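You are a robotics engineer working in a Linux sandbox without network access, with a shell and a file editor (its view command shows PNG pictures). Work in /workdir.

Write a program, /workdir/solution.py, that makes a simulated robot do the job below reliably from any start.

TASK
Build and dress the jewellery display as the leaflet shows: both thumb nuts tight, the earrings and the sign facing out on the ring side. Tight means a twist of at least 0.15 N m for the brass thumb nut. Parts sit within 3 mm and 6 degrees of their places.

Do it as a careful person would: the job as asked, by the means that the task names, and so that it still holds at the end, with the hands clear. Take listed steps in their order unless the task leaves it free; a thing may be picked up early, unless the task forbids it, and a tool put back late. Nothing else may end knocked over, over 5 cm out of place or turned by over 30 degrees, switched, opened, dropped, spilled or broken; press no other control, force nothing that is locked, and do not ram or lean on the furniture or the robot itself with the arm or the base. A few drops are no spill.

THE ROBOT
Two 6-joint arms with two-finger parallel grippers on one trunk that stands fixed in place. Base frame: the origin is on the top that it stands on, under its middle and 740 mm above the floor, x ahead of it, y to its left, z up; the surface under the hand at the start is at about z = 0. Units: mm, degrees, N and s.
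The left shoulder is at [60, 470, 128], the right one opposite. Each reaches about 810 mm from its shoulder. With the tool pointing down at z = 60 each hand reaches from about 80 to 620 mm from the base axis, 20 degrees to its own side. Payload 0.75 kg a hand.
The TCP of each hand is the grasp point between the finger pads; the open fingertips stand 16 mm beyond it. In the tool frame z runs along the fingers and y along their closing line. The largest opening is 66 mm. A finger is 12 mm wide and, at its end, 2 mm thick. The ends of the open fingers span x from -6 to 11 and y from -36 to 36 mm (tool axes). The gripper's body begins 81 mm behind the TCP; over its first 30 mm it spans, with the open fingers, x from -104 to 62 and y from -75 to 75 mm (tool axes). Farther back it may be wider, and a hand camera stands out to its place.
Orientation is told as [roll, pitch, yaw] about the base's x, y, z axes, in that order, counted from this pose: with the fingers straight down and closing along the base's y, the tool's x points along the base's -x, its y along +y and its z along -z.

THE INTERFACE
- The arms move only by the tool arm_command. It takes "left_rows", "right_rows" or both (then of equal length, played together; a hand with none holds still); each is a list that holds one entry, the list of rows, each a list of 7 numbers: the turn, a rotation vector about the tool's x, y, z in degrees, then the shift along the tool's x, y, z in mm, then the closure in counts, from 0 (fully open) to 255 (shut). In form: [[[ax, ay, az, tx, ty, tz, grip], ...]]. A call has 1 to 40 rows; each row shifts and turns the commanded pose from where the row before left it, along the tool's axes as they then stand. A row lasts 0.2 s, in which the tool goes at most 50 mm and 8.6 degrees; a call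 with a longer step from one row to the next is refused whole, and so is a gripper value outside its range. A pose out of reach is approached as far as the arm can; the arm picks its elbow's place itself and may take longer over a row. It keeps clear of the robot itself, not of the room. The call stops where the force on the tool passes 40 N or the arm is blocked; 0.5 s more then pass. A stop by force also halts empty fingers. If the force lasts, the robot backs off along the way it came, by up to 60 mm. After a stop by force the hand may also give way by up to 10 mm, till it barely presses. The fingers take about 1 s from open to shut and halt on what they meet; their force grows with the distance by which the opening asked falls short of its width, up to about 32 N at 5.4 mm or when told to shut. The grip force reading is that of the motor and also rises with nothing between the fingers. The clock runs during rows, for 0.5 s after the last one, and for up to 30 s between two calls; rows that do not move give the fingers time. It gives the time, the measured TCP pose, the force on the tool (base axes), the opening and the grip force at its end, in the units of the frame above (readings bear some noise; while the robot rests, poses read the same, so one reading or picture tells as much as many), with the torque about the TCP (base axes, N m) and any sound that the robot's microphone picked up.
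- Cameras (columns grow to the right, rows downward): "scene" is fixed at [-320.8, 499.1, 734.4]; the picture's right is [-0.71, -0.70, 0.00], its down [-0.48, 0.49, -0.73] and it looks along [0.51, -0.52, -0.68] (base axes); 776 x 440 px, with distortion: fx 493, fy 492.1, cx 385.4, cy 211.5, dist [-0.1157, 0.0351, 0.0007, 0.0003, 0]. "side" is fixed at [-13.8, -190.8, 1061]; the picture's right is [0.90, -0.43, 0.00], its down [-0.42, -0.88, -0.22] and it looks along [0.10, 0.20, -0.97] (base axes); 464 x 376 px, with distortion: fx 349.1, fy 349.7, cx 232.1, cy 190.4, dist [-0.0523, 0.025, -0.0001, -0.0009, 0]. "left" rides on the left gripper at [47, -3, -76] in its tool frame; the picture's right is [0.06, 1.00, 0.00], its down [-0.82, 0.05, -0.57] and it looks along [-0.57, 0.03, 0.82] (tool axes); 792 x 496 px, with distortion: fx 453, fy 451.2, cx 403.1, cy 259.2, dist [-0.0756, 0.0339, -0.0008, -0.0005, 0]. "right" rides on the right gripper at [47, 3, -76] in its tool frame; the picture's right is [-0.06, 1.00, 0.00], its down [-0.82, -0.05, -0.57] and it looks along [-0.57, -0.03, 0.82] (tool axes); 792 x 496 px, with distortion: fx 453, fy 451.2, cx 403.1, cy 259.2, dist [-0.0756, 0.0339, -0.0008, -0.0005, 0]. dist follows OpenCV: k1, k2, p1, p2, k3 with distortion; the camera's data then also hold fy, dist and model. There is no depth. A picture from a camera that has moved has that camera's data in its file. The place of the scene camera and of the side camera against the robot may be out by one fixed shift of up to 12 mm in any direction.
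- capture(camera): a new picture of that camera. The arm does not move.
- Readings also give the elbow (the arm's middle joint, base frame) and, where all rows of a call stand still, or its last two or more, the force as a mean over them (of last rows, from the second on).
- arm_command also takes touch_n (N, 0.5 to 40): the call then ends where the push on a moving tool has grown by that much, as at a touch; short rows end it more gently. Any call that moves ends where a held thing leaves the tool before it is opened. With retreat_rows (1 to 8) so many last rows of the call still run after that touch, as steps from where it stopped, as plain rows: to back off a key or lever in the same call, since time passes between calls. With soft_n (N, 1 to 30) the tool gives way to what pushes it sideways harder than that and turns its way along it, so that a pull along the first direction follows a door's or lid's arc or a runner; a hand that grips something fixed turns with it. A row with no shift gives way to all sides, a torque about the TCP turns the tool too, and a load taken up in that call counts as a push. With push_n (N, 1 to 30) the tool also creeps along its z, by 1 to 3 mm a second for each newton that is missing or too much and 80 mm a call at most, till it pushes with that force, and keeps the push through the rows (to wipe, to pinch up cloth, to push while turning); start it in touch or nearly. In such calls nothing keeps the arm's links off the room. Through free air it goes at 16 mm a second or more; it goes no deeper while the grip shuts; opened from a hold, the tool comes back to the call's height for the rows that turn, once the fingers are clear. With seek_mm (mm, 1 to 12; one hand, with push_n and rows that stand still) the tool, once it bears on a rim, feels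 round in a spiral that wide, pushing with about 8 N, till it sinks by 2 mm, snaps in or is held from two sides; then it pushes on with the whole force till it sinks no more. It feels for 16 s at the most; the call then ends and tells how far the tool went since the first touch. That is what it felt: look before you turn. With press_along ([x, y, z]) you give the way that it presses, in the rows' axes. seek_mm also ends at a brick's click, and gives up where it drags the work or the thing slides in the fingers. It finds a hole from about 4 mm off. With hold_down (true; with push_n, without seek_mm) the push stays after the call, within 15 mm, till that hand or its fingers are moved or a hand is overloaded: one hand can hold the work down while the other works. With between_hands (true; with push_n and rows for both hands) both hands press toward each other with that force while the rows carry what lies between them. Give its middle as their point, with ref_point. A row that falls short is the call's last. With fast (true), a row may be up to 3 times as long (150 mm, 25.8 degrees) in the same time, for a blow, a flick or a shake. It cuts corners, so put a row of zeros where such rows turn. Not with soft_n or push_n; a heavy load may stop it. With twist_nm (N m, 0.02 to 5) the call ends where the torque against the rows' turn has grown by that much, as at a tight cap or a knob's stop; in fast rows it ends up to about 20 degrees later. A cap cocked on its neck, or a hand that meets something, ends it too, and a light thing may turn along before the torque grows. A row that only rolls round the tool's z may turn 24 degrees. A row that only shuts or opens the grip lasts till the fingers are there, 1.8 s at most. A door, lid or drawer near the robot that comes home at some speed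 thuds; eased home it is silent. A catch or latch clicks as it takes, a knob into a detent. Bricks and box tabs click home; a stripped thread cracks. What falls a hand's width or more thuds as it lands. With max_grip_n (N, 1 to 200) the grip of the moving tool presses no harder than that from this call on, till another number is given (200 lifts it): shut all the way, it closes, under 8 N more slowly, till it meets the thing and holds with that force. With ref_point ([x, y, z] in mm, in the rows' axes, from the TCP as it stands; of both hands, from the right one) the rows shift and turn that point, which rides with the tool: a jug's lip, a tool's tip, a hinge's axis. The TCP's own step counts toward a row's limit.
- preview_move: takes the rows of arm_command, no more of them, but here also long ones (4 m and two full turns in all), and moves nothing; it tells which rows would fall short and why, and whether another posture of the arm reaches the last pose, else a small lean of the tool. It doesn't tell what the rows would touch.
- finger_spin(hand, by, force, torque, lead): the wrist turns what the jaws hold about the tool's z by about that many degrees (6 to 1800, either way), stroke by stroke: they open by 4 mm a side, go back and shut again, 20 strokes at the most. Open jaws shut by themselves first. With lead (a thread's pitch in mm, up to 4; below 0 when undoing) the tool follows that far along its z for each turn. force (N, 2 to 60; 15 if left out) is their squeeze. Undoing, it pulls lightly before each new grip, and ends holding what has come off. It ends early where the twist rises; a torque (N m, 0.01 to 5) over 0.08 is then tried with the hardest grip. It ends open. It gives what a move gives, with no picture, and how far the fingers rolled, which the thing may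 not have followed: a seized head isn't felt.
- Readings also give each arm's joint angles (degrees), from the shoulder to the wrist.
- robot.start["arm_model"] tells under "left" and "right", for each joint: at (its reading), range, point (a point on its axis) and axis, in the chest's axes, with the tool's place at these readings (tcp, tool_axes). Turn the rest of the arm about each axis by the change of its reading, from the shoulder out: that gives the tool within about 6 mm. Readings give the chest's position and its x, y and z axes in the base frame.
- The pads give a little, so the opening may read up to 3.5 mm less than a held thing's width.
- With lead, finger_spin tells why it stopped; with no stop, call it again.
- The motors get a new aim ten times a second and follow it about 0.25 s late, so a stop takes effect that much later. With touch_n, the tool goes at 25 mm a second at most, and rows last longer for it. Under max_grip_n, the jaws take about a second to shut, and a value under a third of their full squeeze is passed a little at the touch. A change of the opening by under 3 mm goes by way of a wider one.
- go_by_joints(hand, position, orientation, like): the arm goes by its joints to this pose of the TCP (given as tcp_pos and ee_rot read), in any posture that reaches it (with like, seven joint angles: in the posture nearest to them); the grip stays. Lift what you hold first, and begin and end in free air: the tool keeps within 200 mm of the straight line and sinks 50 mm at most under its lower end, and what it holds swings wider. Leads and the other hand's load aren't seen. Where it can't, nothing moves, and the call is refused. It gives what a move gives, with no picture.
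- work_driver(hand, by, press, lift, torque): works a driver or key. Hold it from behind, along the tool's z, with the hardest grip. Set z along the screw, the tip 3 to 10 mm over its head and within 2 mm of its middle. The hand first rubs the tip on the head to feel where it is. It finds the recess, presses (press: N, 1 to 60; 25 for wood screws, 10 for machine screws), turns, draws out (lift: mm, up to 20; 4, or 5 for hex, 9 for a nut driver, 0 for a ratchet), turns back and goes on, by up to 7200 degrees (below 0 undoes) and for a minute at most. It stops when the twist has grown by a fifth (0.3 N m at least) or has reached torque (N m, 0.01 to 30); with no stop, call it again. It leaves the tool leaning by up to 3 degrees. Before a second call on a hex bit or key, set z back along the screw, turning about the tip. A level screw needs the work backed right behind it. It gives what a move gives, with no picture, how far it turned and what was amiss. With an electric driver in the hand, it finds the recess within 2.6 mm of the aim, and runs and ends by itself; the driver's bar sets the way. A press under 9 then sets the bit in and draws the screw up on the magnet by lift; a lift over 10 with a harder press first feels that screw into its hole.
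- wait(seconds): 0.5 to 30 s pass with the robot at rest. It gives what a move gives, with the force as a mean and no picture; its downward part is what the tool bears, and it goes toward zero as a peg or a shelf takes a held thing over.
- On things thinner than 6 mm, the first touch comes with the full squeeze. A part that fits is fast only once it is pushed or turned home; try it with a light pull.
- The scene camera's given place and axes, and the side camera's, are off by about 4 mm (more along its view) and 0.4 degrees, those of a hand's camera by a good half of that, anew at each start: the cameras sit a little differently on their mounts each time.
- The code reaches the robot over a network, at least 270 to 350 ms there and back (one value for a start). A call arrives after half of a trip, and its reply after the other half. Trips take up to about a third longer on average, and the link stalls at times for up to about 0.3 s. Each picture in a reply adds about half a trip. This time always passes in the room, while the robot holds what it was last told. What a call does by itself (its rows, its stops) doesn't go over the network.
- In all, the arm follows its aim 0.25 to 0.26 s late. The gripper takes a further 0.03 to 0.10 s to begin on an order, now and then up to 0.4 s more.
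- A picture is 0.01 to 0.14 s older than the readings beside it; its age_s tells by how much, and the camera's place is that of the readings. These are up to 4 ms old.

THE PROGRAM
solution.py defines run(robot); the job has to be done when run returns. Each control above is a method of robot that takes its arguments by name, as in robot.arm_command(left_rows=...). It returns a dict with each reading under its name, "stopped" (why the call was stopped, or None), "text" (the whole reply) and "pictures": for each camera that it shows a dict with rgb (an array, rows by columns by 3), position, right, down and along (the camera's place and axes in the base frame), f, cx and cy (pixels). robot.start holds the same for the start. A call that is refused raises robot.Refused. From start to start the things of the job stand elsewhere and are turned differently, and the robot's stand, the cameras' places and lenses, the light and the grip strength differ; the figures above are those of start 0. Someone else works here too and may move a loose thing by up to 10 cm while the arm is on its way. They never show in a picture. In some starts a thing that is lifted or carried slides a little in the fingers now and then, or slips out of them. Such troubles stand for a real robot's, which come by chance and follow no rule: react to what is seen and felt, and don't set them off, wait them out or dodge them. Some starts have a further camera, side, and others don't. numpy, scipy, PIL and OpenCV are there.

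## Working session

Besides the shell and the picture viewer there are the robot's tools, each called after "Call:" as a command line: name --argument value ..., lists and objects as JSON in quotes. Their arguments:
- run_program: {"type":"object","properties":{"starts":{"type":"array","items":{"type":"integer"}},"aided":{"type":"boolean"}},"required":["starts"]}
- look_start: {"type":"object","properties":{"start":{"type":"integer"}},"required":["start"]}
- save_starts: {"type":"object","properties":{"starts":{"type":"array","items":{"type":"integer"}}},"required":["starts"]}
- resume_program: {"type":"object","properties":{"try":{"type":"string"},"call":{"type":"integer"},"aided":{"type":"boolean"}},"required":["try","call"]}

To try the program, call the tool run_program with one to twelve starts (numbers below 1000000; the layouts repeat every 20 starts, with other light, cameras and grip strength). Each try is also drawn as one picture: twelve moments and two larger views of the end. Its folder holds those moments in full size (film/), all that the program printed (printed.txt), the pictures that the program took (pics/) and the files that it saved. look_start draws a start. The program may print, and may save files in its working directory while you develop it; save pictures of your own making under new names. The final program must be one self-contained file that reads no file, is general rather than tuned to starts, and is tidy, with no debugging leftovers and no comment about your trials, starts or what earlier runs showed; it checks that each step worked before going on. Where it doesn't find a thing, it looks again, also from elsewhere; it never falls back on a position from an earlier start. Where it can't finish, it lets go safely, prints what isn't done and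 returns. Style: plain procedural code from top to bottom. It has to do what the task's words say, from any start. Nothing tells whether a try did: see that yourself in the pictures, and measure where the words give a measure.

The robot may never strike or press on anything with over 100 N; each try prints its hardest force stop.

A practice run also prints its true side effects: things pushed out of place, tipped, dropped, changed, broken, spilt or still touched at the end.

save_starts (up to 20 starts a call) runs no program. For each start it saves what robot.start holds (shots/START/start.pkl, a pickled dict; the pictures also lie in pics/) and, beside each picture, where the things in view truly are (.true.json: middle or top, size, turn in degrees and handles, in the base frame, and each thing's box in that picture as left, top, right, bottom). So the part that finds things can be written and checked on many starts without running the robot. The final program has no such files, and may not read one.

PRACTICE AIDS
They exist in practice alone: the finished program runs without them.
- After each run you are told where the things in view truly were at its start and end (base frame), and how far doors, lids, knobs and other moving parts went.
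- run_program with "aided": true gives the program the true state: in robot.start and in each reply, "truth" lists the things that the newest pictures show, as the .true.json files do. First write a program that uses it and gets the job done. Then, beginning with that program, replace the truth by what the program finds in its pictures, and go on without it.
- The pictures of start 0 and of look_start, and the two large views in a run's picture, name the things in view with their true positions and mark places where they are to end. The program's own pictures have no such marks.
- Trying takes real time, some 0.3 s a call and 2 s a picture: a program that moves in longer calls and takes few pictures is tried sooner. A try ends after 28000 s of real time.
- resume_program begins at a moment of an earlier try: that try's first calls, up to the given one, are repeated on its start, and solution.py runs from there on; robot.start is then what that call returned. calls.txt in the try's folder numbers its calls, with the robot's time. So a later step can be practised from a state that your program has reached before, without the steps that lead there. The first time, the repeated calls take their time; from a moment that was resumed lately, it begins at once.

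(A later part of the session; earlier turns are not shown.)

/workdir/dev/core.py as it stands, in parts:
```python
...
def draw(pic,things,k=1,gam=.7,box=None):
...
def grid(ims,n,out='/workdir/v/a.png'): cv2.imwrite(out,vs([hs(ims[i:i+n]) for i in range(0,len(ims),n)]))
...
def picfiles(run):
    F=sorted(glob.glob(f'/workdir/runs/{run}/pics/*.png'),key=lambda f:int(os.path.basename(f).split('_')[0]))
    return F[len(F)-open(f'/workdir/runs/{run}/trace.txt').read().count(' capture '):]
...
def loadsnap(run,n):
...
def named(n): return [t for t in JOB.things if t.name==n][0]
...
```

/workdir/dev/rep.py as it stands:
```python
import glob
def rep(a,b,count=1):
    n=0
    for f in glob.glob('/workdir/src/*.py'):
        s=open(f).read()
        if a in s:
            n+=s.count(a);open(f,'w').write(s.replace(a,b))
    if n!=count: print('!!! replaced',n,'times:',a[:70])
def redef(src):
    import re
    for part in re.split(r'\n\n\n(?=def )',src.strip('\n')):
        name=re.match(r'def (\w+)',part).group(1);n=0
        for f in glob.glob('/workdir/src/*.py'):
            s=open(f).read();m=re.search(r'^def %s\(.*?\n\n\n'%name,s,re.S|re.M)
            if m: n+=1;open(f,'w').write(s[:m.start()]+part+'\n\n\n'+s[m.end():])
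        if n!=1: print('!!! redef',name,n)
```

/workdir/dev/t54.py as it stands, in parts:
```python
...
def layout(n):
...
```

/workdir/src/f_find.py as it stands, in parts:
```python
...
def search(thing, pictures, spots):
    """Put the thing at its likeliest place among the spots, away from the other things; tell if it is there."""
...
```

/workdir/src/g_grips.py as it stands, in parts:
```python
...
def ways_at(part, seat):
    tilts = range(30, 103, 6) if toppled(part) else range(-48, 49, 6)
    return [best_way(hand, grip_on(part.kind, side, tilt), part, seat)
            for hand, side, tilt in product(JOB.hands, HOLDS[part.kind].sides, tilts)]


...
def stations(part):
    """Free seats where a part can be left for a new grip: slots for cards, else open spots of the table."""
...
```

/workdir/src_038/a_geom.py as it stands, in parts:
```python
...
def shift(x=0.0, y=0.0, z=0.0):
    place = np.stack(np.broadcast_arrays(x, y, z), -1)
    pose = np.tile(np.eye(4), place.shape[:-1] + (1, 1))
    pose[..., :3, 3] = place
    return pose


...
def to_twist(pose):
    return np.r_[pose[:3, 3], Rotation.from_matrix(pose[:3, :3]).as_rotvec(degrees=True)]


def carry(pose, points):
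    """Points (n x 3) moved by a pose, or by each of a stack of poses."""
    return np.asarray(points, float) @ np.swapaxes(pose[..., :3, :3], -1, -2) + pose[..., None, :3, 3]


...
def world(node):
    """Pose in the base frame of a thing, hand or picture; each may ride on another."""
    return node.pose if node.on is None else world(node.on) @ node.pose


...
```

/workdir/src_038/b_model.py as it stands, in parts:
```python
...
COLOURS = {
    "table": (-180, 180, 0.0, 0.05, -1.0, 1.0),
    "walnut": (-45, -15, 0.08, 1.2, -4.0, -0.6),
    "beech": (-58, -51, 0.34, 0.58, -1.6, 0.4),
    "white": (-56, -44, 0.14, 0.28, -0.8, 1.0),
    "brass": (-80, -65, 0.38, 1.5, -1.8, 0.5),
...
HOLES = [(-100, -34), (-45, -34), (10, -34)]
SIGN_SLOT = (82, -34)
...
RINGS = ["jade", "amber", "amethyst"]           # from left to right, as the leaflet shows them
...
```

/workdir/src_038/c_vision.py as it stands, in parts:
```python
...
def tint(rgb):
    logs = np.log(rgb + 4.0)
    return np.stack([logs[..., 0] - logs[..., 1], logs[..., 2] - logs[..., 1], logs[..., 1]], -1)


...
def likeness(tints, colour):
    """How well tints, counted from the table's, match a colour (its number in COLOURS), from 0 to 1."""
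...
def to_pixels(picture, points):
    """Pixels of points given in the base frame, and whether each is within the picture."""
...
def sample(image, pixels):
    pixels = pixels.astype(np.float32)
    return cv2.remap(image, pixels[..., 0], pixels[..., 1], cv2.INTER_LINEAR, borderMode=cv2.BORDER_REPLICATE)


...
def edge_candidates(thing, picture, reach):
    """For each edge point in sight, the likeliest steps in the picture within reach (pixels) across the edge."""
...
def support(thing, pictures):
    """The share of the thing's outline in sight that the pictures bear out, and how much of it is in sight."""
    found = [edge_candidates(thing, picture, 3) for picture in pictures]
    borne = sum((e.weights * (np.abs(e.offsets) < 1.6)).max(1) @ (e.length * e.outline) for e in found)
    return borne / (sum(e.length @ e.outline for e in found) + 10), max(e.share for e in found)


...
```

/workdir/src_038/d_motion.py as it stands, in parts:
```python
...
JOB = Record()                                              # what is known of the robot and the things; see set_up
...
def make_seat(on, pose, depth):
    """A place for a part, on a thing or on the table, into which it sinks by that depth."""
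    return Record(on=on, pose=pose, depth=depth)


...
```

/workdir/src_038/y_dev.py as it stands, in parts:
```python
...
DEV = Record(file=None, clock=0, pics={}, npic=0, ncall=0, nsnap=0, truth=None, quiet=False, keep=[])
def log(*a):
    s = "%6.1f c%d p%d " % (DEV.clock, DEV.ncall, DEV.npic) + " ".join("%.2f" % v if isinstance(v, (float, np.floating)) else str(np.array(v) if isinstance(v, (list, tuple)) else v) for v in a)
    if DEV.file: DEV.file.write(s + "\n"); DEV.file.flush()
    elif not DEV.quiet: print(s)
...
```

```bash
cd /workdir && dev/lg 039_start2037 | awk '$1<400' | grep -v "route\|credit" | cut -c1-170 | tail -22; grep SNAP runs/039_start2037/log.txt | awk '$1>380 && $1<440'; cd dev; python - <<'E'
from core import *
F=picfiles('039_start2037')
grid([(255*(cv2.imread(f)[::-1,::-1][60:400,200:600]/255)**.7).astype(np.uint8) for f in F[60:68]],4)
E
```

```text
348 c140 p56 settle 1.09 [-.11 -.09 -.11 -.06 .14 .09] [.03 -.19 -.12 -.07 .11 .1]
351 c142 p57 measure [.4 .02 1.36] | cone .76/1.00
351 c142 p57 at grip [.49 2.37 3.1 .41 .04 1.25]
354 c143 p57 settle 1.03 [.25 -.17 -.06 -.23 .22 .22] [-.15 -.06 -.08 .08 -.04 -.05]
356 c144 p57 settle .77 [-.05 .05 .08 .19 -.27 -.11] [-.13 -.08 -.1 .02 .05 -.02]
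356 c145 p58 measure [.45 .01 1.34] | cone .75/1.00
356 c145 p58 at grip [-.03 -.02 .46 1.02 -.14 2.75]
358 c146 p58 gripped cone 6 14.50 32.50
361 c148 p58 lifted 14.50
366 c149 p58 watcher 80 182.54
372 c152 p60 measure [.46 -.62 .37] [-.53 .21 -.64] | cone .61/.71 base .96/.15 | cone .42/.77 base .84/.64
372 c152 p60 in hand [.39 -.16 -1.84 -.01 -.23 -.09] miss 6.93
376 c153 p60 settle 1.91 [.15 -.09 -.05 .04 -.11 -.01] [-.11 .07 .04 -.03 .08 .01]
378 c154 p60 settle 1.87 [.14 -.22 .76 -.12 -.25 .11] [-.15 .14 -.23 .02 .17 -.03]
381 c155 p60 settle 1.49 [-.11 .24 -.58 -.04 .49 -.04] [-.13 .08 -.09 .03 .04 -.02]
383 c156 p60 settle 1.93 [-.18 .12 -.4 .04 .28 -.23] [-.08 .05 .01 .02 -.03 .04]
385 c157 p60 settle .50 [.05 -.06 -.1 -.03 .05 .11] [-.09 .07 .04 .02 -.04 .01]
385 c159 p62 measure [.65 -.69 .42] [-.5 .22 -.89] | cone .51/.71 base .97/.13 | cone .48/.78 base .83/.62
385 c159 p62 in hand [.46 -.17 -1.98 -.04 -.4 -.06] miss .81
389 c160 p62 entered [.19 1.02 6.22 .21 -.09 -.02] [-4.6 7.1 2.2]
390 c161 p62 caught [.8 .68 5.47 .2 -.58 .17] [6.7 -9.9 8.4]
399 c163 p62 pressed [.73 .37 -.03 .11 -.37 .17] [3.8 -5.1 8.2]
 385.9 c159 p62 SNAP 21 measure
 400.7 c166 p64 SNAP 22 measure
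 404.8 c169 p66 SNAP 23 measure
 431.6 c181 p68 SNAP 24 measure
```

View /workdir/v/a.png

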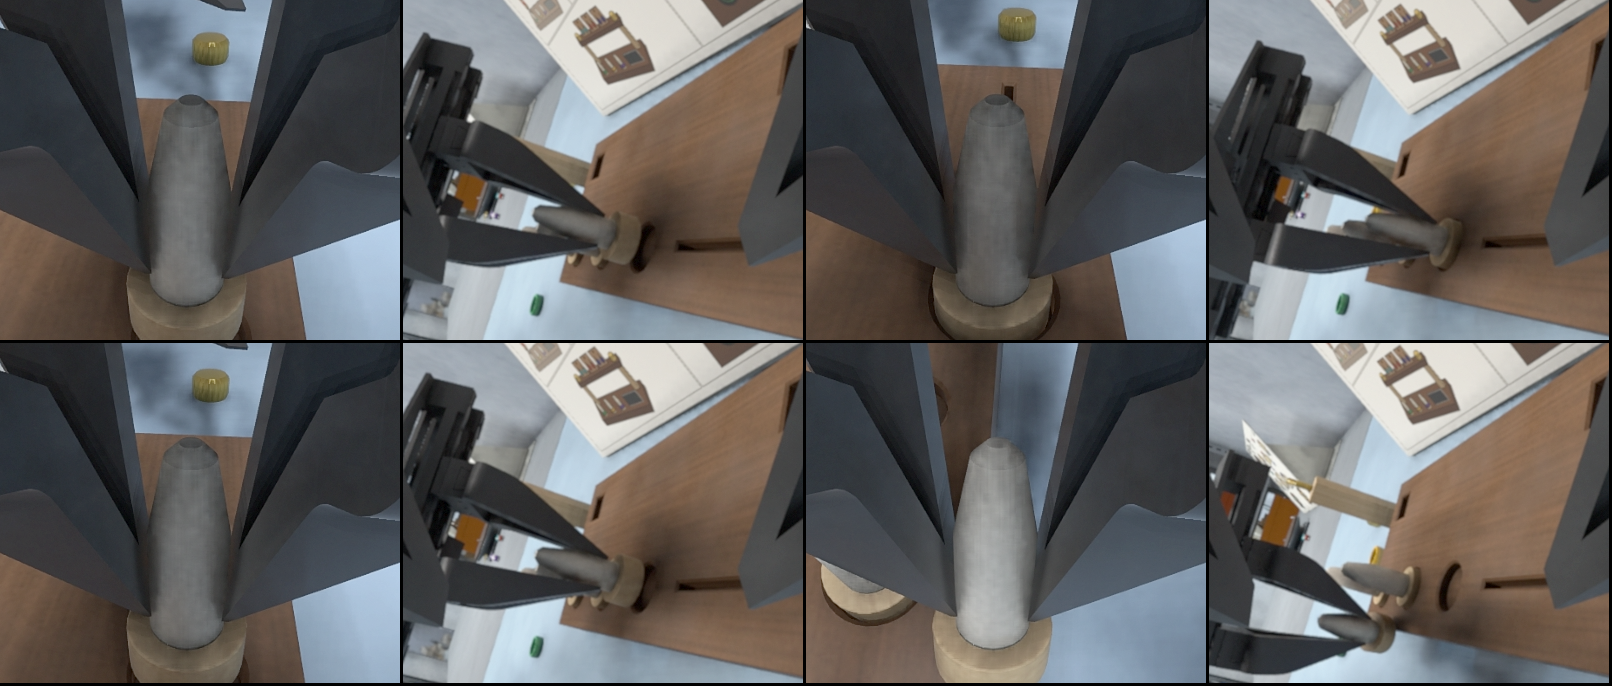

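```bash
cd /workdir && sed -n 1,45p src/h_handle.py; grep -n "def edge_candidates" -A42 src/c_vision.py | cut -d- -f2-; python - <<'E'
import glob,re,numpy as np
for r in sorted(glob.glob('runs/0[23]*/log.txt')):
    last=0
    for l in open(r):
        m=re.search(r'in hand \[(.*)\]',l)
        if 'measure [' in l: ml=l
        if m:
            v=np.array(m.group(1).split(),float)
            if (abs(v[4])>9 or np.hypot(v[0],v[2])>6) and float(l.split()[0])>last+100:
                last=float(l.split()[0]);print(r[5:-8],last,v[[0,2,4]],re.findall(r'\| (\w+ [\d.]+)',ml))
E
```

```text
# ---------------------------------------------------------------------------
# Picking parts up and setting them in
# ---------------------------------------------------------------------------

SLIDES = np.array([shift(x, 0, z) @ turn(Y, angle)          # of a part between the pads
                   for x, z, angle in product(range(-12, 13, 4), range(-8, 21, 4), range(-30, 31, 6))])


def shown(thing, pictures):
    return max(support(thing, [picture])[0] for picture in pictures) > 0.3


def measure(hands, things, loose=None):
    """Fit the things to new pictures from these hands; give those, and the map from the room to the first hand."""
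    pictures = [look(hand) for hand in hands]
    told = hands[0].pose
    match(things, pictures, hands, loose)
    part, pinch = hands[0].held, hands[0].pinch
    if part is things[0] and not shown(part, pictures):     # it may have slid in the fingers
        unslid = pinch.pose, part.pose
        sweep(part, pictures, SLIDES @ part.pose, 0, 1)
        match(things, pictures, hands)
        if not shown(part, pictures):
            pinch.pose, part.pose = unslid
    log("measure", *[to_twist(inv(tool_pose(h, h.joints)) @ h.pose)[:3] for h in hands], *["| " + " ".join("%s %.2f/%.2f" % (t.kind, *support(t, [p])) for t in things) for p in pictures])
    snapshot("measure", pictures, things)
    return [keep(picture) for picture in pictures], told @ inv(hands[0].pose)


def confirm(things, pictures):
    for thing in things:
        if not shown(thing, pictures):
            raise Trouble("the %s isn't where it was expected" % thing.kind)


def sight_grip(hand, part, grip):
    """Look at a part, or for an edge-on card at its slot; give the tool pose at which this hand has that grip on it."""
    things = carriers(part) if part.kind in CARDS and part.on else [part, *carriers(part)]
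    pictures, to_hand = measure([hand], things)
    confirm(things[:1], pictures)
    note_pose(hand, hand.reading)
    return to_hand @ world(place_of(part)) @ grip


def reach_for(part, way):
93:def edge_candidates(thing, picture, reach):
    """For each edge point in sight, the likeliest steps in the picture within reach (pixels) across the edge."""
    view = edges_in_view(thing, picture, max(4, reach / 3))
    edges = Record(**{key: value[view.seen] for key, value in vars(view).items()})
    count = len(edges.points)
    edges.share = edges.length @ edges.outline / (view.length @ view.outline + 1e-6)
    edges.offsets = edges.weights = np.zeros((count, 4))
    if count == 0:
        return edges
    steps = np.arange(-reach - 3, reach + 4)
    across = edges.pixels[:, None] + steps[:, None] * edges.normals[:, None]
    aside = (edges.normals[:, ::-1] * [1, -1])[:, None]
    image = picture.rgb.astype(np.float32)
    profile = np.mean([sample(image, across + k * aside) for k in (-1.5, -0.5, 0.5, 1.5)], 0)
    slope = norm(profile[:, 3:-1] - profile[:, 1:-3], axis=2)
    before, peak, after = slope[:, :-2], slope[:, 1:-1], slope[:, 2:]
    contrast = (peak / (0.07 * profile[:, 3:-3].mean(2) + 3)) ** 2
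    tints = tint(profile) - picture.white
    own, table = likeness(tints, edges.colour[:, None]), likeness(tints, list(COLOURS).index("table"))
    change = np.maximum(own[:, :-6] * (1 - 0.6 * own[:, 6:]), 0.7 * (table[:, 6:] - table[:, :-6]))
    plausible = np.where(edges.outline[:, None], change, 1 - np.maximum(table[:, 6:], table[:, :-6]))
    weights = ((peak >= before) & (peak > after)) * contrast / (1 + contrast) * (0.15 + 0.85 * plausible)
    offsets = steps[3:-3] + 0.5 * (before - after) / np.minimum(before - 2 * peak + after, -1e-3)
    best = np.argsort(-weights, 1)[:, :4]
    edges.weights = np.take_along_axis(weights, best, 1)
    edges.offsets = np.where(edges.weights > 0, np.take_along_axis(offsets, best, 1), 0)
    return edges


def edge_rates(edges, thing, picture, free):
    """How many pixels each edge point moves across its edge for each twist component of each free node."""
    nudged = to_pixels(picture, edges.points[:, None] + 0.01 * np.eye(3))[0]
    gradient = ((nudged - edges.pixels[:, None]) * edges.normals[:, None]).sum(2) * 100
    columns = []
    for node, _ in free:
        pose = world(node)
        local = gradient @ pose[:3, :3]
        sign = int(rides_on(thing, node)) - int(rides_on(picture, node))
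        columns.append(sign * np.c_[local, np.radians(np.cross(carry(inv(pose), edges.points), local))])
    return np.hstack(columns)


def fit(things, pictures, free, reaches):
021_start31 1422.4 [-4.33  4.29  2.84] ['turquoise 0.37', 'turquoise 0.78']
021_start32 365.5 [  5.94 -10.72 -20.66] ['cone 0.18', 'cone 0.31']
021_start32 1382.2 [ 3.75 -9.44  2.02] ['turquoise 0.36']
021_start32 1486.5 [ -0.39 -10.08  18.36] ['turquoise 0.62', 'turquoise 0.79']
021_start33 376.9 [  8.77  -0.37 -23.01] ['cone 0.24', 'cone 0.34']
021_start33 499.7 [  3.81  -2.67 -10.25] ['cone 0.44', 'cone 0.41']
021_start37 1519.0 [-4.09  6.75  0.03] ['turquoise 0.51', 'turquoise 0.86']
021_start38 261.6 [ 2.48 -3.32 -9.88] ['cone 0.33', 'cone 0.46']
021_start52 384.5 [  3.07   1.08 -31.29] ['cone 0.22', 'cone 0.42']
021_start52 508.5 [  2.83  -0.76 -15.98] ['cone 0.44', 'cone 0.40']
022_start20 256.5 [ 0.1 24.7 -0.7] ['cone 0.73', 'cone 0.78']
022_start22 650.0 [ 4.81 -1.74 -9.33] ['post 0.60', 'post 0.64']
022_start22 986.3 [ 2.18 -3.87 -9.54] ['post 0.57', 'post 0.67']
022_start28 602.2 [-12.73   7.18  -3.68] ['turquoise 0.35', 'turquoise 0.14']
022_start29 256.3 [  9.33  25.66 -30.59] ['sign 0.31', 'sign 0.04']
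023_start22 562.7 [13.01  8.85 16.25] ['post 0.86', 'post 0.85']
024_start1000 848.8 [ 1.54  8.99 -3.31] ['post 0.90', 'post 0.76']
024_start1005 1402.5 [-5.01  4.98 -0.11] ['turquoise 0.44', 'turquoise 0.81']
024_start1009 396.3 [  6.88   0.14 -19.07] ['cone 0.31', 'cone 0.47']
024_start45 653.2 [-0.12  6.37  1.06] ['sign 0.71', 'sign 0.86']
025_start1013 675.0 [ 0.45 -4.45  9.32] ['sign 0.75', 'sign 0.92']
025_start1015 1630.3 [-3.26  5.37  0.05] ['carnelian 0.42', 'carnelian 0.83']
025_start1050 351.1 [  4.79  -6.63 -14.15] ['cone 0.35', 'cone 0.25']
039_start2020 1636.7 [  7.09  -4.89 -13.76] ['turquoise 0.34', 'turquoise 0.87']
039_start2020 1807.6 [0.69 6.11 0.46] ['carnelian 0.35', 'carnelian 0.86']
039_start2037 404.8 [  9.92  -2.1  -29.72] ['cone 0.31', 'cone 0.38']
039_start2037 524.6 [ 11.56  -1.63 -29.25] ['cone 0.37', 'cone 0.27']
```

```bash
cd /workdir/dev && cat > t55.py <<'E'
from core import *
ims=[]
for r,n in (('039_start2037',21),('039_start2014',5)):
    pics,things=loadsnap(r,n)
    for p in pics:
        c=to_pixels(p,carry(world(things[0]),[things[0].shape.middle]))[0][0].astype(int)
        k,w=(2,150) if p is pics[0] else (4,75)
        box=(max(0,c[0]-w*2//3),max(0,c[1]-w),c[0]+w*2//3,c[1]+w)
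        ims.append(draw(p,things[:1],k,.7,box))
        e=edge_candidates(things[0],p,3)
        for col in ('white','beech'):
            m=e.outline&(e.colour==list(COLOURS).index(col))
            t=tint(sample(p.rgb.astype(np.float32),(e.pixels-3*e.normals)[None,m]))[0]-p.white
            print(r,col,m.sum(),'hue',np.percentile(np.degrees(np.arctan2(t[:,1],t[:,0])),[10,50,90]),'sat',np.percentile(np.hypot(t[:,0],t[:,1]),[10,50,90]),'lum',np.percentile(t[:,2],[10,50,90]),'like',likeness(t,list(COLOURS).index(col)).mean().round(2))
grid(ims,4)
E
python t55.py
```

```text
039_start2037 white 42 hue [-50.22 -45.68 -40.05] sat [0.19 0.23 0.29] lum [-1.99 -1.45 -1.18] like 0.01
039_start2037 beech 28 hue [-51.42 -50.   -48.66] sat [0.38 0.52 0.56] lum [-1.21 -1.02 -0.84] like 0.88
039_start2037 white 42 hue [-47.67 -44.23 -38.49] sat [0.13 0.17 0.26] lum [-1.63 -1.22 -0.69] like 0.36
039_start2037 beech 37 hue [-51.52 -48.97 -47.81] sat [0.42 0.53 0.57] lum [-1.4  -1.24 -1.08] like 0.75
039_start2014 white 39 hue [-53.61 -47.73 -41.21] sat [0.18 0.21 0.26] lum [-2.12 -1.46 -1.26] like 0.0
039_start2014 beech 23 hue [-54.49 -52.42 -49.93] sat [0.36 0.45 0.5 ] lum [-0.68 -0.52 -0.44] like 0.98
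039_start2014 white 15 hue [-56.38 -47.19 -41.58] sat [0.12 0.14 0.19] lum [-1.32 -1.1  -0.81] like 0.27
039_start2014 beech 36 hue [-50.59 -48.64 -47.12] sat [0.35 0.43 0.49] lum [-0.97 -0.78 -0.36] like 0.75
```

View /workdir/v/a.png

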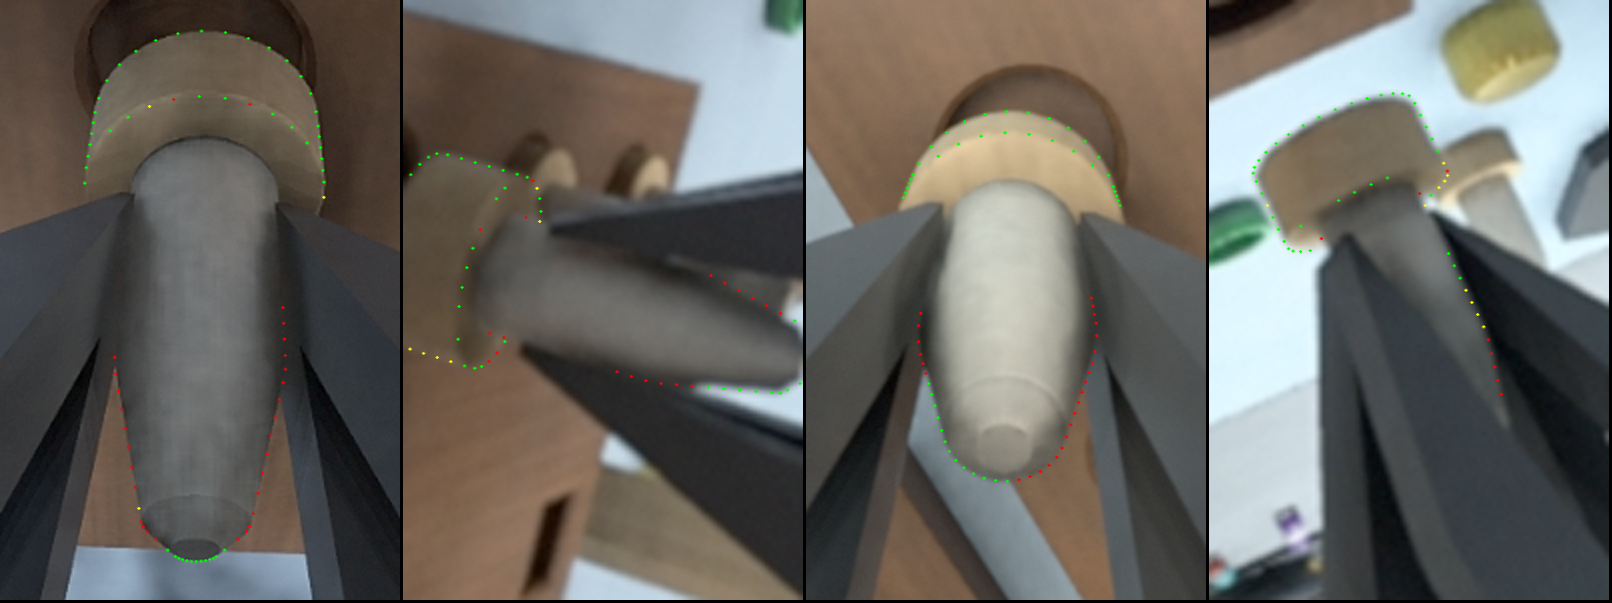

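```bash
cd /workdir/dev && cat > t56.py <<'E'
from core import *
from multiprocessing import Pool
import re
DEV.quiet=True
V=[(-56,-44,.14,.28,-.8,1),(-56,-40,.14,.28,-2.3,1)]
def one(r):
    out=[];L=open('/workdir/runs/%s/log.txt'%r).read().split('\n')
    for a,b in zip(L,L[1:]):
        m=re.search(r'SNAP (\d+) measure',b)
        if m and re.search(r'\] \| cone',a):
            pics,things=loadsnap(r,int(m.group(1)));row=[any(h.held is things[0] for h in JOB.hands)]
            for v in V:
                COLOURS['white']=v;row.append(max(support(things[0],[p])[0] for p in pics))
            out.append(row)
    return out
if __name__=='__main__':
    R=np.array(sum(Pool(2).map(one,[os.path.basename(r) for a in('024','025','039') for r in glob.glob('/workdir/runs/'+a+'*')]),[]))
    for held in(0,1):
        print(held,(R[:,0]==held).sum());print(np.percentile(R[R[:,0]==held,1:],[0,1,2,5,10,50,90],axis=0).T)
E
time python t56.py; python - <<'E'
import glob,re,numpy as np
S={}
for r in sorted(glob.glob('/workdir/runs/02[45]*/log.txt')+glob.glob('/workdir/runs/039*/log.txt')):
    L=open(r).read().split('\n')
    for i,l in enumerate(L):
        if 'measure [' in l:
            P=re.findall(r'\| (\w+) ([\d.]+)',l);nx=' '.join(L[i+2].split()[3:5]) if i+2<len(L) else ''
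            S.setdefault((P[0][0],re.sub(r'[^a-z]','',nx.split(' ')[0])),[]).append(max(float(p[1]) for p in P))
for k in sorted(S):
    if len(S[k])>15 and np.percentile(S[k],5)<.6: print(k,len(S[k]),np.percentile(S[k],[0,5,25,50]).round(2))
E
```

```text
0 356
[[0.05 0.57 0.64 0.7  0.73 0.82 0.89]
 [0.05 0.63 0.71 0.75 0.78 0.85 0.9 ]]
1 342
[[0.24 0.3  0.33 0.37 0.44 0.63 0.82]
 [0.35 0.39 0.42 0.58 0.67 0.78 0.87]]
('amber', 'seen') 30 [0.32 0.53 0.62 0.68]
('amber', 'settle') 30 [0.4  0.58 0.7  0.78]
('amethyst', 'settle') 31 [0.56 0.6  0.72 0.83]
('cone', 'in') 237 [0.35 0.46 0.57 0.64]
('cone', 'seen') 104 [0.24 0.31 0.45 0.62]
('jade', 'seen') 33 [0.45 0.47 0.76 0.84]
('lapis', 'in') 70 [0.33 0.41 0.7  0.76]
('lapis', 'seen') 32 [0.36 0.48 0.62 0.64]
('nut', 'at') 568 [0.4  0.54 0.58 0.6 ]
('nut', 'measure') 60 [0.49 0.54 0.59 0.63]
('nut', 'settle') 66 [0.53 0.57 0.61 0.64]
('turquoise', 'in') 103 [0.4  0.51 0.74 0.81]
('turquoise', 'seen') 43 [0.48 0.59 0.7  0.75]
real	0m29.830s
user	0m38.619s
sys	0m1.278s
```

```bash
cd /workdir/dev && python - <<'E'
from rep import *
rep('"white": (-56, -44, 0.14, 0.28, -0.8, 1.0),','"white": (-56, -40, 0.14, 0.28, -2.3, 1.0),')
E
cat > t57.py <<'E'
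from core import *
import re
DEV.quiet=True
C=[]
for r in sorted(glob.glob('/workdir/runs/02[45]*/log.txt')+glob.glob('/workdir/runs/039*/log.txt')):
    L=open(r).read().split('\n');seen=set()
    for a,b in zip(L,L[1:]):
        m=re.search(r'SNAP (\d+) measure',b)
        if m:
            P=re.findall(r'\| (\w+) ([\d.]+)',a);s=max(float(p[1]) for p in P)
            if .22<s<.45 and P[0][0]!='cone' and P[0][0] not in seen: seen.add(P[0][0]);C.append((s,r.split('/')[-2],int(m.group(1)),P))
ims=[]
for s,r,n,P in sorted(C)[:10]:
    print(r,n,P);pics,things=loadsnap(r,n)
    for p in (pics*2)[:2]:
        px=to_pixels(p,carry(world(things[0]),things[0].shape.points))[0];c=((px.min(0)+px.max(0))/2).astype(int);w=int(min(240,np.ptp(px,axis=0).max()*.6))
        box=(max(0,c[0]-w),max(0,c[1]-w),c[0]+w,c[1]+w);ims.append(draw(p,things[:1],190/w,.7,box))
grid(ims[:16],4)
E
python t57.py
```

```text
039_start2008 41 [('amber', '0.25'), ('amber', '0.32')]
039_start2020 153 [('lapis', '0.33')]
024_start1009 132 [('turquoise', '0.40')]
024_start1010 34 [('amber', '0.40')]
024_start1010 107 [('nut', '0.40')]
024_start1000 160 [('lapis', '0.43')]
039_start2071 118 [('nut', '0.43')]
025_start1012 119 [('turquoise', '0.44')]
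```

View /workdir/v/a.png

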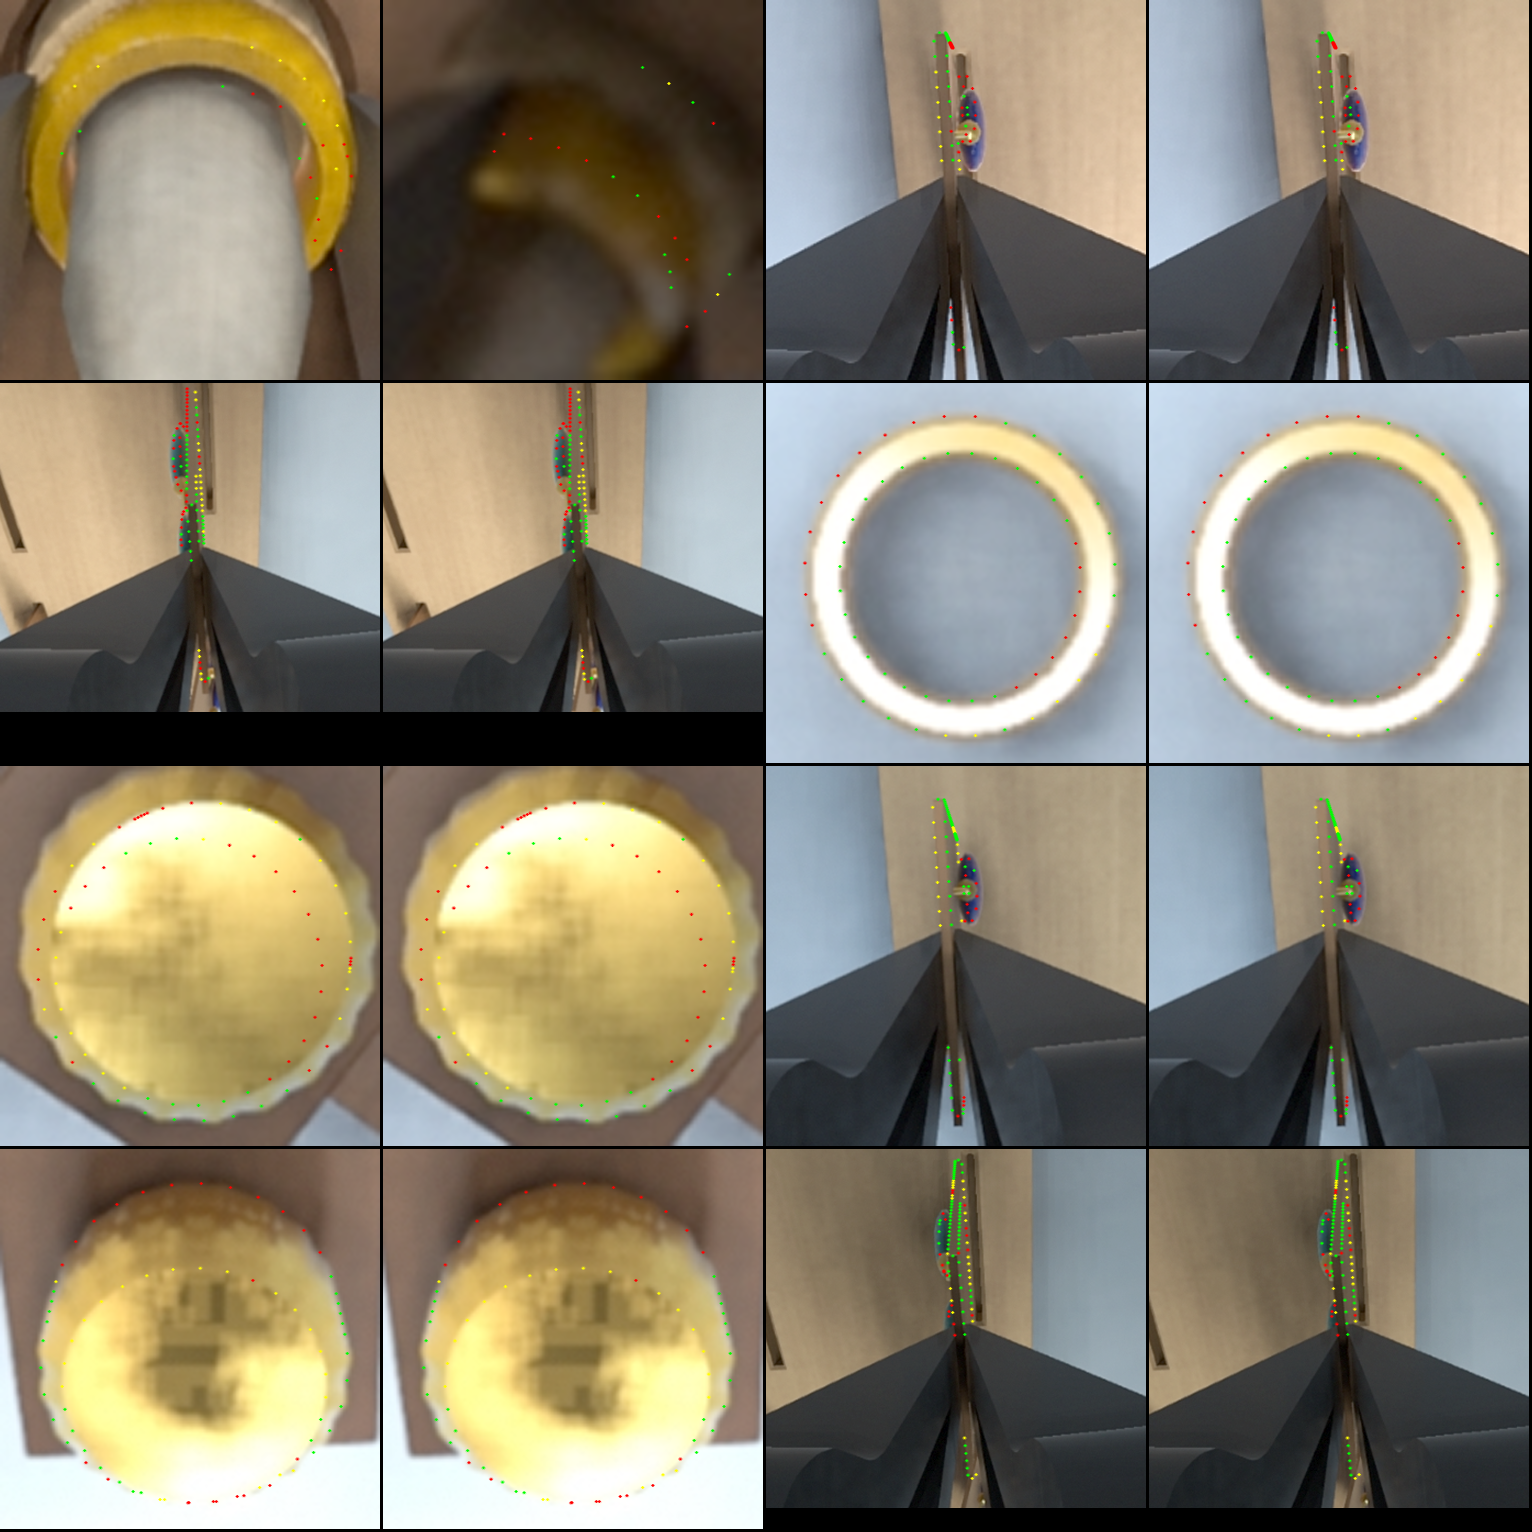

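```bash
cd /workdir/dev && python - <<'E'
import glob,re,numpy as np
from collections import Counter
N=Counter()
for r in sorted(glob.glob('/workdir/runs/02[245]*/log.txt')+glob.glob('/workdir/runs/039*/log.txt')):
    ms=[];kind=''
    for l in open(r):
        if ' PLAN ' in l: kind=l.split()[4]
        m=re.search(r'in hand .* miss ([\d.]+)',l)
        if m: ms.append(float(m.group(1)))
        elif ' entered ' in l or 'TROUBLE' in l:
            N[len(ms)]+=1
            if len(ms)>=5: print(r.split('/')[-2],l.split()[0],kind,ms)
            ms=[]
print(N)
E
grep -n "def line_up" -A62 ../src/h_handle.py | cut -d- -f2-; python t54.py '[30,75]' 1; cat > t58.py <<'E'
from t54 import *
def show(tag,W):
    print(tag,' '.join('%s%d/%d:%.0f'%(w.hand.name[0],s,t,w.cost) for w,(h,s,t) in zip(W,product(range(2),(0,180),range(-48,49,6))) if w.cost<np.inf and h==1))
for n in (30,75):
    layout(n);base=JOB.base
    for c,at in zip([t for t in JOB.things if t.kind=='cone'],HOLES): c.on,c.pose=make_seat(base,shift(*at,19),7),np.eye(4)
    JOB.things=[t for t in JOB.things if t.kind not in RINGS]
    s=named('sign');seat=make_seat(base,shift(*SIGN_SLOT,16),10)
    print(n,to_twist(world(s)),to_twist(world(seat)),[(t.kind,t.pose[:2,3].round()) for t in JOB.things if t.kind=='post'],JOB.leaflet.pose[:2,3],JOB.hands[1].offsets,JOB.hands[1].stand)
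    show('rack',ways_at(s,s.on));show('rack180',ways_at(s,stations(s)[1]));show('base',ways_at(s,seat))
    JOB.things=[t for t in JOB.things if t.kind!='post'];show('rack noposts',ways_at(s,s.on));show('base',ways_at(s,seat))
E
python t58.py
```

```text
022_start22 659.4 post [2.87, 1.27, 4.66, 4.68, 3.56]
022_start22 989.5 post [3.17, 2.07, 1.52, 4.1, 1.24]
022_start28 537.5 shelf [5.12, 2.24, 2.49, 2.75, 2.64]
022_start29 293.8 sign [11.13, 3.23, 5.59, 6.73, 17.86]
024_start1000 1548.5 turquoise [8.14, 4.45, 3.75, 3.78, 0.78]
024_start1009 503.3 cone [3.69, 33.65, 18.86, 11.64, 1.1]
024_start1009 1653.6 turquoise [10.51, 5.43, 2.47, 2.68, 1.37]
025_start1013 592.5 amethyst [2.85, 2.41, 2.01, 1.83, 1.76]
025_start1013 713.0 sign [3.08, 4.71, 3.11, 3.54, 1.01]
039_start2008 406.7 cone [5.53, 1.59, 1.42, 1.86, 0.18]
039_start2020 1730.8 turquoise [10.23, 21.25, 11.64, 11.58, 13.14]
039_start2020 1880.1 lapis [7.28, 6.46, 4.71, 2.84, 5.97]
039_start2037 527.9 cone [1.89, 79.38, 90.84, 87.08, 76.19]
039_start2071 877.7 post [4.89, 5.84, 2.54, 1.33, 0.4]
Counter({2: 438, 3: 75, 0: 32, 5: 14, 4: 6, 1: 5})
137:def line_up(part, way, hands, stance):
    """Hold the part just over its seat, as the cameras see the two; give its ends and the map to the hand."""
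    hand, things = way.hand, [part, *landmarks(way.seat)]
    for attempt in range(5):
        pictures, to_hand = measure(hands, things)
        confirm([part] + [thing for thing in things if thing.on is None], pictures)
        ends = carry(hand.pinch.pose @ part.pose, HOLDS[part.kind].ends)
        goal = to_hand @ tool_over(way, way.seat.depth, stance)
        miss = landing_miss(hand, goal, ends)
        log("in hand", to_twist(inv(PINCH) @ hand.pinch.pose @ part.pose @ way.grip @ PINCH), "miss", miss)
        if attempt == 4 or attempt > 0 and miss < 1.2:
            return ends, to_hand
        settle(hand, goal, ends, 0.8, 7)


def press_home(part, way, hands):
    """Lower the part into its seat and press it, wiggling it if it catches; if it stays out, lift it and try again."""
    hand, seat = way.hand, way.seat
    stances = corner_first(part, way) if part.kind in JOB.slots else [np.eye(4)]
    for _ in range(5):
        ends, to_hand = line_up(part, way, hands, stances[0])
        lower(hand, to_hand @ tool_over(way, seat.depth - 4, stances[0]), ends)
        log("entered", to_twist(inv(to_hand @ world(seat) @ way.turn) @ world(part)), hand.force)
        for sunk, stance in zip((5.5, 6.5, 10), stances[1:]):
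            glide(hand, to_hand @ tool_over(way, seat.depth - sunk, stance), 8)
            log("slid", to_twist(inv(to_hand @ world(seat) @ way.turn) @ world(part)), hand.force)
        glide(hand, to_hand @ tool_over(way, max(seat.depth - 9, -6)), 15)
        if height_over(seat, part, to_hand) > max(seat.depth - 4, 1.2):
            log("caught", to_twist(inv(to_hand @ world(seat) @ way.turn) @ world(part)), hand.force)
            glide(hand, to_hand @ tool_over(way, seat.depth - 8), 1.2, 4)
        if height_over(seat, part, to_hand) < seat.depth - 3:
            glide(hand, to_hand @ tool_over(way, -6), 15)
        log("pressed", to_twist(inv(to_hand @ world(seat) @ way.turn) @ world(part)), hand.force)
        relax(hand)
        _, to_hand = measure(hands, [part, *landmarks(seat)])
        log("seen", to_twist(inv(world(seat) @ way.turn) @ world(part)), hand.force)
        if height_over(seat, part, np.eye(4)) < np.clip(seat.depth / 2, 2.5, 6):
            return
        note_pose(hand, hand.reading)
        glide(hand, shift(z=seat.depth + 10 - height_over(seat, part, to_hand)) @ hand.pose, 20)
    raise Trouble("the %s doesn't go into its place" % part.kind)


def height_over(seat, part, to_hand):
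    return (world(part) - to_hand @ world(seat))[2, 3]


def let_go(part, way):
    way.hand.held = None
    part.on, part.pose = (way.seat, np.eye(4)) if way.seat.on else (None, way.seat.pose)
    draw_away(part, way)


def check_seating(part, hands):
    """See that a part sits as it should. If these hands' cameras don't show it, look again from elsewhere."""
    seat = part.on
    if not shown(part, measure(hands, [part, *landmarks(seat)], part)[0]):
        watch_with_both(part)
        if not shown(part, measure(JOB.hands, [part, *landmarks(seat)], part)[0]):
            lose(part)
            raise Trouble("the %s isn't in its place" % part.kind)
    log("placed", part.name, to_twist(part.pose))
    log_truth(part)
30 base [410.  46.  93.] rack [ 399. -403.  -57.]: !!! no hand can bring the sign to its place
75 base [414.  20.  83.] rack [ 478. -414.  -94.]: !!! no hand can bring the sign to its place
30 [ 398.87 -402.89    8.      0.      0.    -57.08] [439.28 129.77  16.     0.     0.    93.29] [('post', array([320., 245.])), ('post', array([ 446., -173.]))] [545.59 -16.48] [0.49 0.05 0.33 1.22 4.31 6.33] [ 6.13 -0.01  0.79]
rack r0/-30:17 r0/-24:11 r0/-18:10 r0/-12:9 r0/-6:9 r0/0:9 r0/6:9 r0/12:9 r0/18:9 r180/-30:11 r180/-24:10 r180/-18:10 r180/-12:9 r180/-6:9 r180/0:9 r180/6:9 r180/12:9 r180/18:10 r180/24:15 r180/30:19 r180/36:20 r180/42:20
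rack180 r0/-30:11 r0/-24:10 r0/-18:10 r0/-12:9 r0/-6:9 r0/0:9 r0/6:9 r0/12:9 r0/18:10 r0/24:15 r0/30:19 r0/36:20 r0/42:20 r180/-30:17 r180/-24:11 r180/-18:10 r180/-12:9 r180/-6:9 r180/0:9 r180/6:9 r180/12:9 r180/18:9
base 
rack noposts r0/-30:17 r0/-24:11 r0/-18:10 r0/-12:9 r0/-6:9 r0/0:9 r0/6:9 r0/12:9 r0/18:9 r180/-30:11 r180/-24:10 r180/-18:10 r180/-12:9 r180/-6:9 r180/0:9 r180/6:9 r180/12:9 r180/18:10 r180/24:15 r180/30:19 r180/36:20 r180/42:20
base 
75 [ 478.33 -413.99    8.     -0.     -0.    -93.99] [457.42  97.51  16.     0.     0.    83.27] [('post', array([ 436., -218.])), ('post', array([336., 267.]))] [541.15 -38.06] [ 0.27 -0.08  0.8  -4.53 -1.8  -3.13] [-0.91 -3.26 -2.82]
rack r0/-30:16 r0/-24:11 r0/-18:10 r0/-12:9 r0/-6:9 r0/0:8 r0/6:9 r180/-24:10 r180/-18:10 r180/-12:9 r180/-6:9 r180/0:8 r180/6:9 r180/12:9 r180/18:10 r180/24:14 r180/30:19 r180/36:20 r180/42:21
rack180 r0/-24:10 r0/-18:10 r0/-12:9 r0/-6:9 r0/0:8 r0/6:9 r0/12:9 r0/18:10 r0/24:14 r0/30:19 r0/36:20 r0/42:21 r180/-30:16 r180/-24:11 r180/-18:10 r180/-12:9 r180/-6:9 r180/0:8 r180/6:9
base r0/-36:21
rack noposts r0/-30:16 r0/-24:11 r0/-18:10 r0/-12:9 r0/-6:9 r0/0:8 r0/6:9 r180/-24:10 r180/-18:10 r180/-12:9 r180/-6:9 r180/0:8 r180/6:9 r180/12:9 r180/18:10 r180/24:14 r180/30:19 r180/36:20 r180/42:21
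base r0/-36:21
```

```bash
cd /workdir && dev/lg 039_start2020 | awk '$1>1513 && $1<1760' | grep -v "route\|credit\|settle" | cut -c1-140 | head -70; grep -c "watcher 0 " runs/0{24,25,39}*/log.txt | grep -v ':0'; grep -n "def bring_watcher" -A22 src/h_handle.py | grep -n "log("
```

```text
1520 c712 p213 measure [-.58 -.02 .5] | rack .90/.75
1525 c715 p214 measure [.54 -.05 -.67] | rack .90/.47
1525 c715 p214 at grip [1.98 -.05 -.46 -.19 -.32 -.28]
1528 c717 p215 measure [.48 -. -.65] | rack .90/.46
1528 c717 p215 at grip [.1 -.51 .63 -.14 .23 -.18]
1530 c718 p215 gripped turquoise .30 33.40
1534 c720 p215 lifted .30
1543 c721 p215 watcher 80 400.76
1551 c724 p217 measure [-.39 .54 -.29] [.04 .44 -.96] | turquoise .16/.61 base .89/.16 shelf .83/.19 post .00/.00 post .00/.00 | turquoise .
1551 c724 p217 in hand [-.89 . -.67 .04 -1.97 .01] miss 4.23
1555 c727 p219 measure [-.6 .69 -.2] [-.05 .6 -1.] | turquoise .17/.55 base .95/.19 shelf .80/.24 post .00/.00 post .00/.00 | turquoise .54/
1555 c727 p219 in hand [-2.04 -. .09 .01 -3.99 -.01] miss 2.40
1568 c734 p221 measure [-.37 .55 -.53] [-.41 .29 -.67] | turquoise .17/.55 base .70/.18 shelf .81/.23 post .00/.00 post .00/.00 | turquoise 
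1568 c734 p221 in hand [-2.34 .01 1.15 .01 -2.6 .03] miss 1.16
1572 c735 p221 entered [-1. -1.26 11.72 .05 6.55 -.16] [-2.6 -4.6 .4]
1573 c736 p221 slid [-2.48 -1.3 9.48 -.17 7.55 -.26] [-6.9 -12. -4.3]
1576 c737 p221 slid [3.17 -2.07 8.78 -.18 7.44 -.38] [-7.8 -11.4 -3.]
1578 c738 p221 slid [3.42 -.6 7.67 -.25 4.45 -.32] [6.3 12.8 4.2]
1582 c740 p221 pressed [2.23 -1.82 5.06 -.36 -1.43 -.32] [-4.2 -6.2 3.8]
1583 c743 p223 measure [-.07 .33 -1.17] [-.57 -.08 -.69] | turquoise .14/.46 base .89/.14 shelf .86/.17 post .00/.00 post .00/.00 | turquois
1583 c743 p223 seen [.5 -.81 4.41 -.92 .8 -.38] [-1.1 -1.8 .8]
1590 c748 p225 measure [.57 .32 -1.32] [-.5 -.05 -.28] | turquoise .64/.66 base .83/.32 shelf .65/.69 post .00/.00 post .00/.00 | turquoise 
1590 c748 p225 placed turquoise [.23 1.04 -2.13 6.45 -5.15 -1.17]
1590 c748 p225 TRUTH turquoise earring card [-55. 43. 148.] 178.00 {'tilt': 15}
1590 c748 p225 PLAN turquoise left 9.21 9.14 .00 
1600 c751 p226 measure [-.07 .06 .88] | base .96/.13 shelf .74/.19
1605 c754 p227 measure [.06 .01 .22] | base .95/.08 shelf .74/.19
1605 c754 p227 at grip [.9 .73 1.31 -.14 -.3 .07]
1616 c759 p228 measure [.01 . .48] | base .95/.08 shelf .76/.18
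1616 c759 p228 at grip [-.58 -.38 .79 -.08 -.04 .06]
1618 c760 p228 gripped turquoise .40 33.10
1621 c762 p228 lifted .40
1627 c763 p228 watcher 72 278.33
1636 c766 p230 measure [1.47 .97 -.51] [1.07 -1.43 -.22] | turquoise .34/.76 base .94/.14 shelf .57/.26 post .00/.00 post .00/.00 | turquois
1636 c766 p230 in hand [7.09 -.02 -4.89 .41 -13.76 -.14] miss 10.23
1648 c772 p232 measure [.99 .91 -.] [.96 -1.05 -.22] | turquoise .30/.76 base .96/.24 shelf .73/.23 post .00/.00 post .00/.00 | turquoise .8
1648 c772 p232 in hand [4.56 .01 -6.9 .28 -9.28 .05] miss 21.25
1679 c786 p234 measure [1.6 .63 -1.11] [.57 -1.12 -.45] | turquoise .13/.76 base .94/.14 shelf .66/.22 post .00/.00 post .00/.00 | turquoise
1679 c786 p234 in hand [3.77 .02 -6.09 .16 -9.49 .07] miss 11.64
1696 c794 p236 measure [1.42 .77 -1.26] [.87 -.95 -.28] | turquoise .41/.76 base .94/.14 shelf .69/.22 post .00/.00 post .00/.00 | turquoise
1696 c794 p236 in hand [4.06 -. -6.07 .3 -9.65 -.15] miss 11.58
1727 c808 p238 measure [1.67 .66 -1.1] [.73 -1.24 -.29] | turquoise .32/.76 base .94/.14 shelf .70/.22 post .00/.00 post .00/.00 | turquoise
1727 c808 p238 in hand [3.61 .01 -6.23 .36 -9.72 -.02] miss 13.14
1730 c809 p238 entered [-15.16 -4.56 13.09 -.18 8.48 -.41] [5.5 -9.1 12.5]
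1733 c810 p238 slid [-13.13 -2.24 12.96 .38 8.13 .61] [2.9 -5.3 15.8]
1737 c811 p238 slid [-11.47 -2.18 12.86 .29 7.95 .7] [-5.1 11.5 8.7]
1740 c812 p238 slid [-.19 .54 5.45 -.06 5.19 .18] [-3.9 7.3 -.4]
1743 c814 p238 pressed [-.39 .95 .1 .14 -.26 -.06] [7.6 -12.4 9.2]
1744 c817 p240 measure [.6 1.02 .12] [1.31 -.8 .04] | turquoise .79/.88 base .94/.13 shelf .62/.21 post .00/.00 post .00/.00 | turquoise .85
1744 c817 p240 seen [-1.11 1.72 -.74 1.38 .03 .07] [7.1 -12.8 9.6]
1751 c822 p242 measure [.74 1.3 .32] [1.38 -.83 -.18] | turquoise .80/.67 base .96/.24 shelf .68/.63 post .00/.00 post .00/.00 | turquoise .
1751 c822 p242 placed turquoise [-.87 .37 .04 6.78 .07 -.02]
1751 c822 p242 TRUTH turquoise earring card [-57. 31. 144.] .00 {'tilt': 7}
1751 c822 p242 SNAP 142 installed
1751 c822 p242 PLAN carnelian right 13.17 9.54 24.00 
runs/024_start1000/log.txt:1
runs/024_start1009/log.txt:1
runs/025_start1012/log.txt:1
runs/039_start2020/log.txt:1
12:97-    log("watcher", len(options), max(scores, default=0))
```

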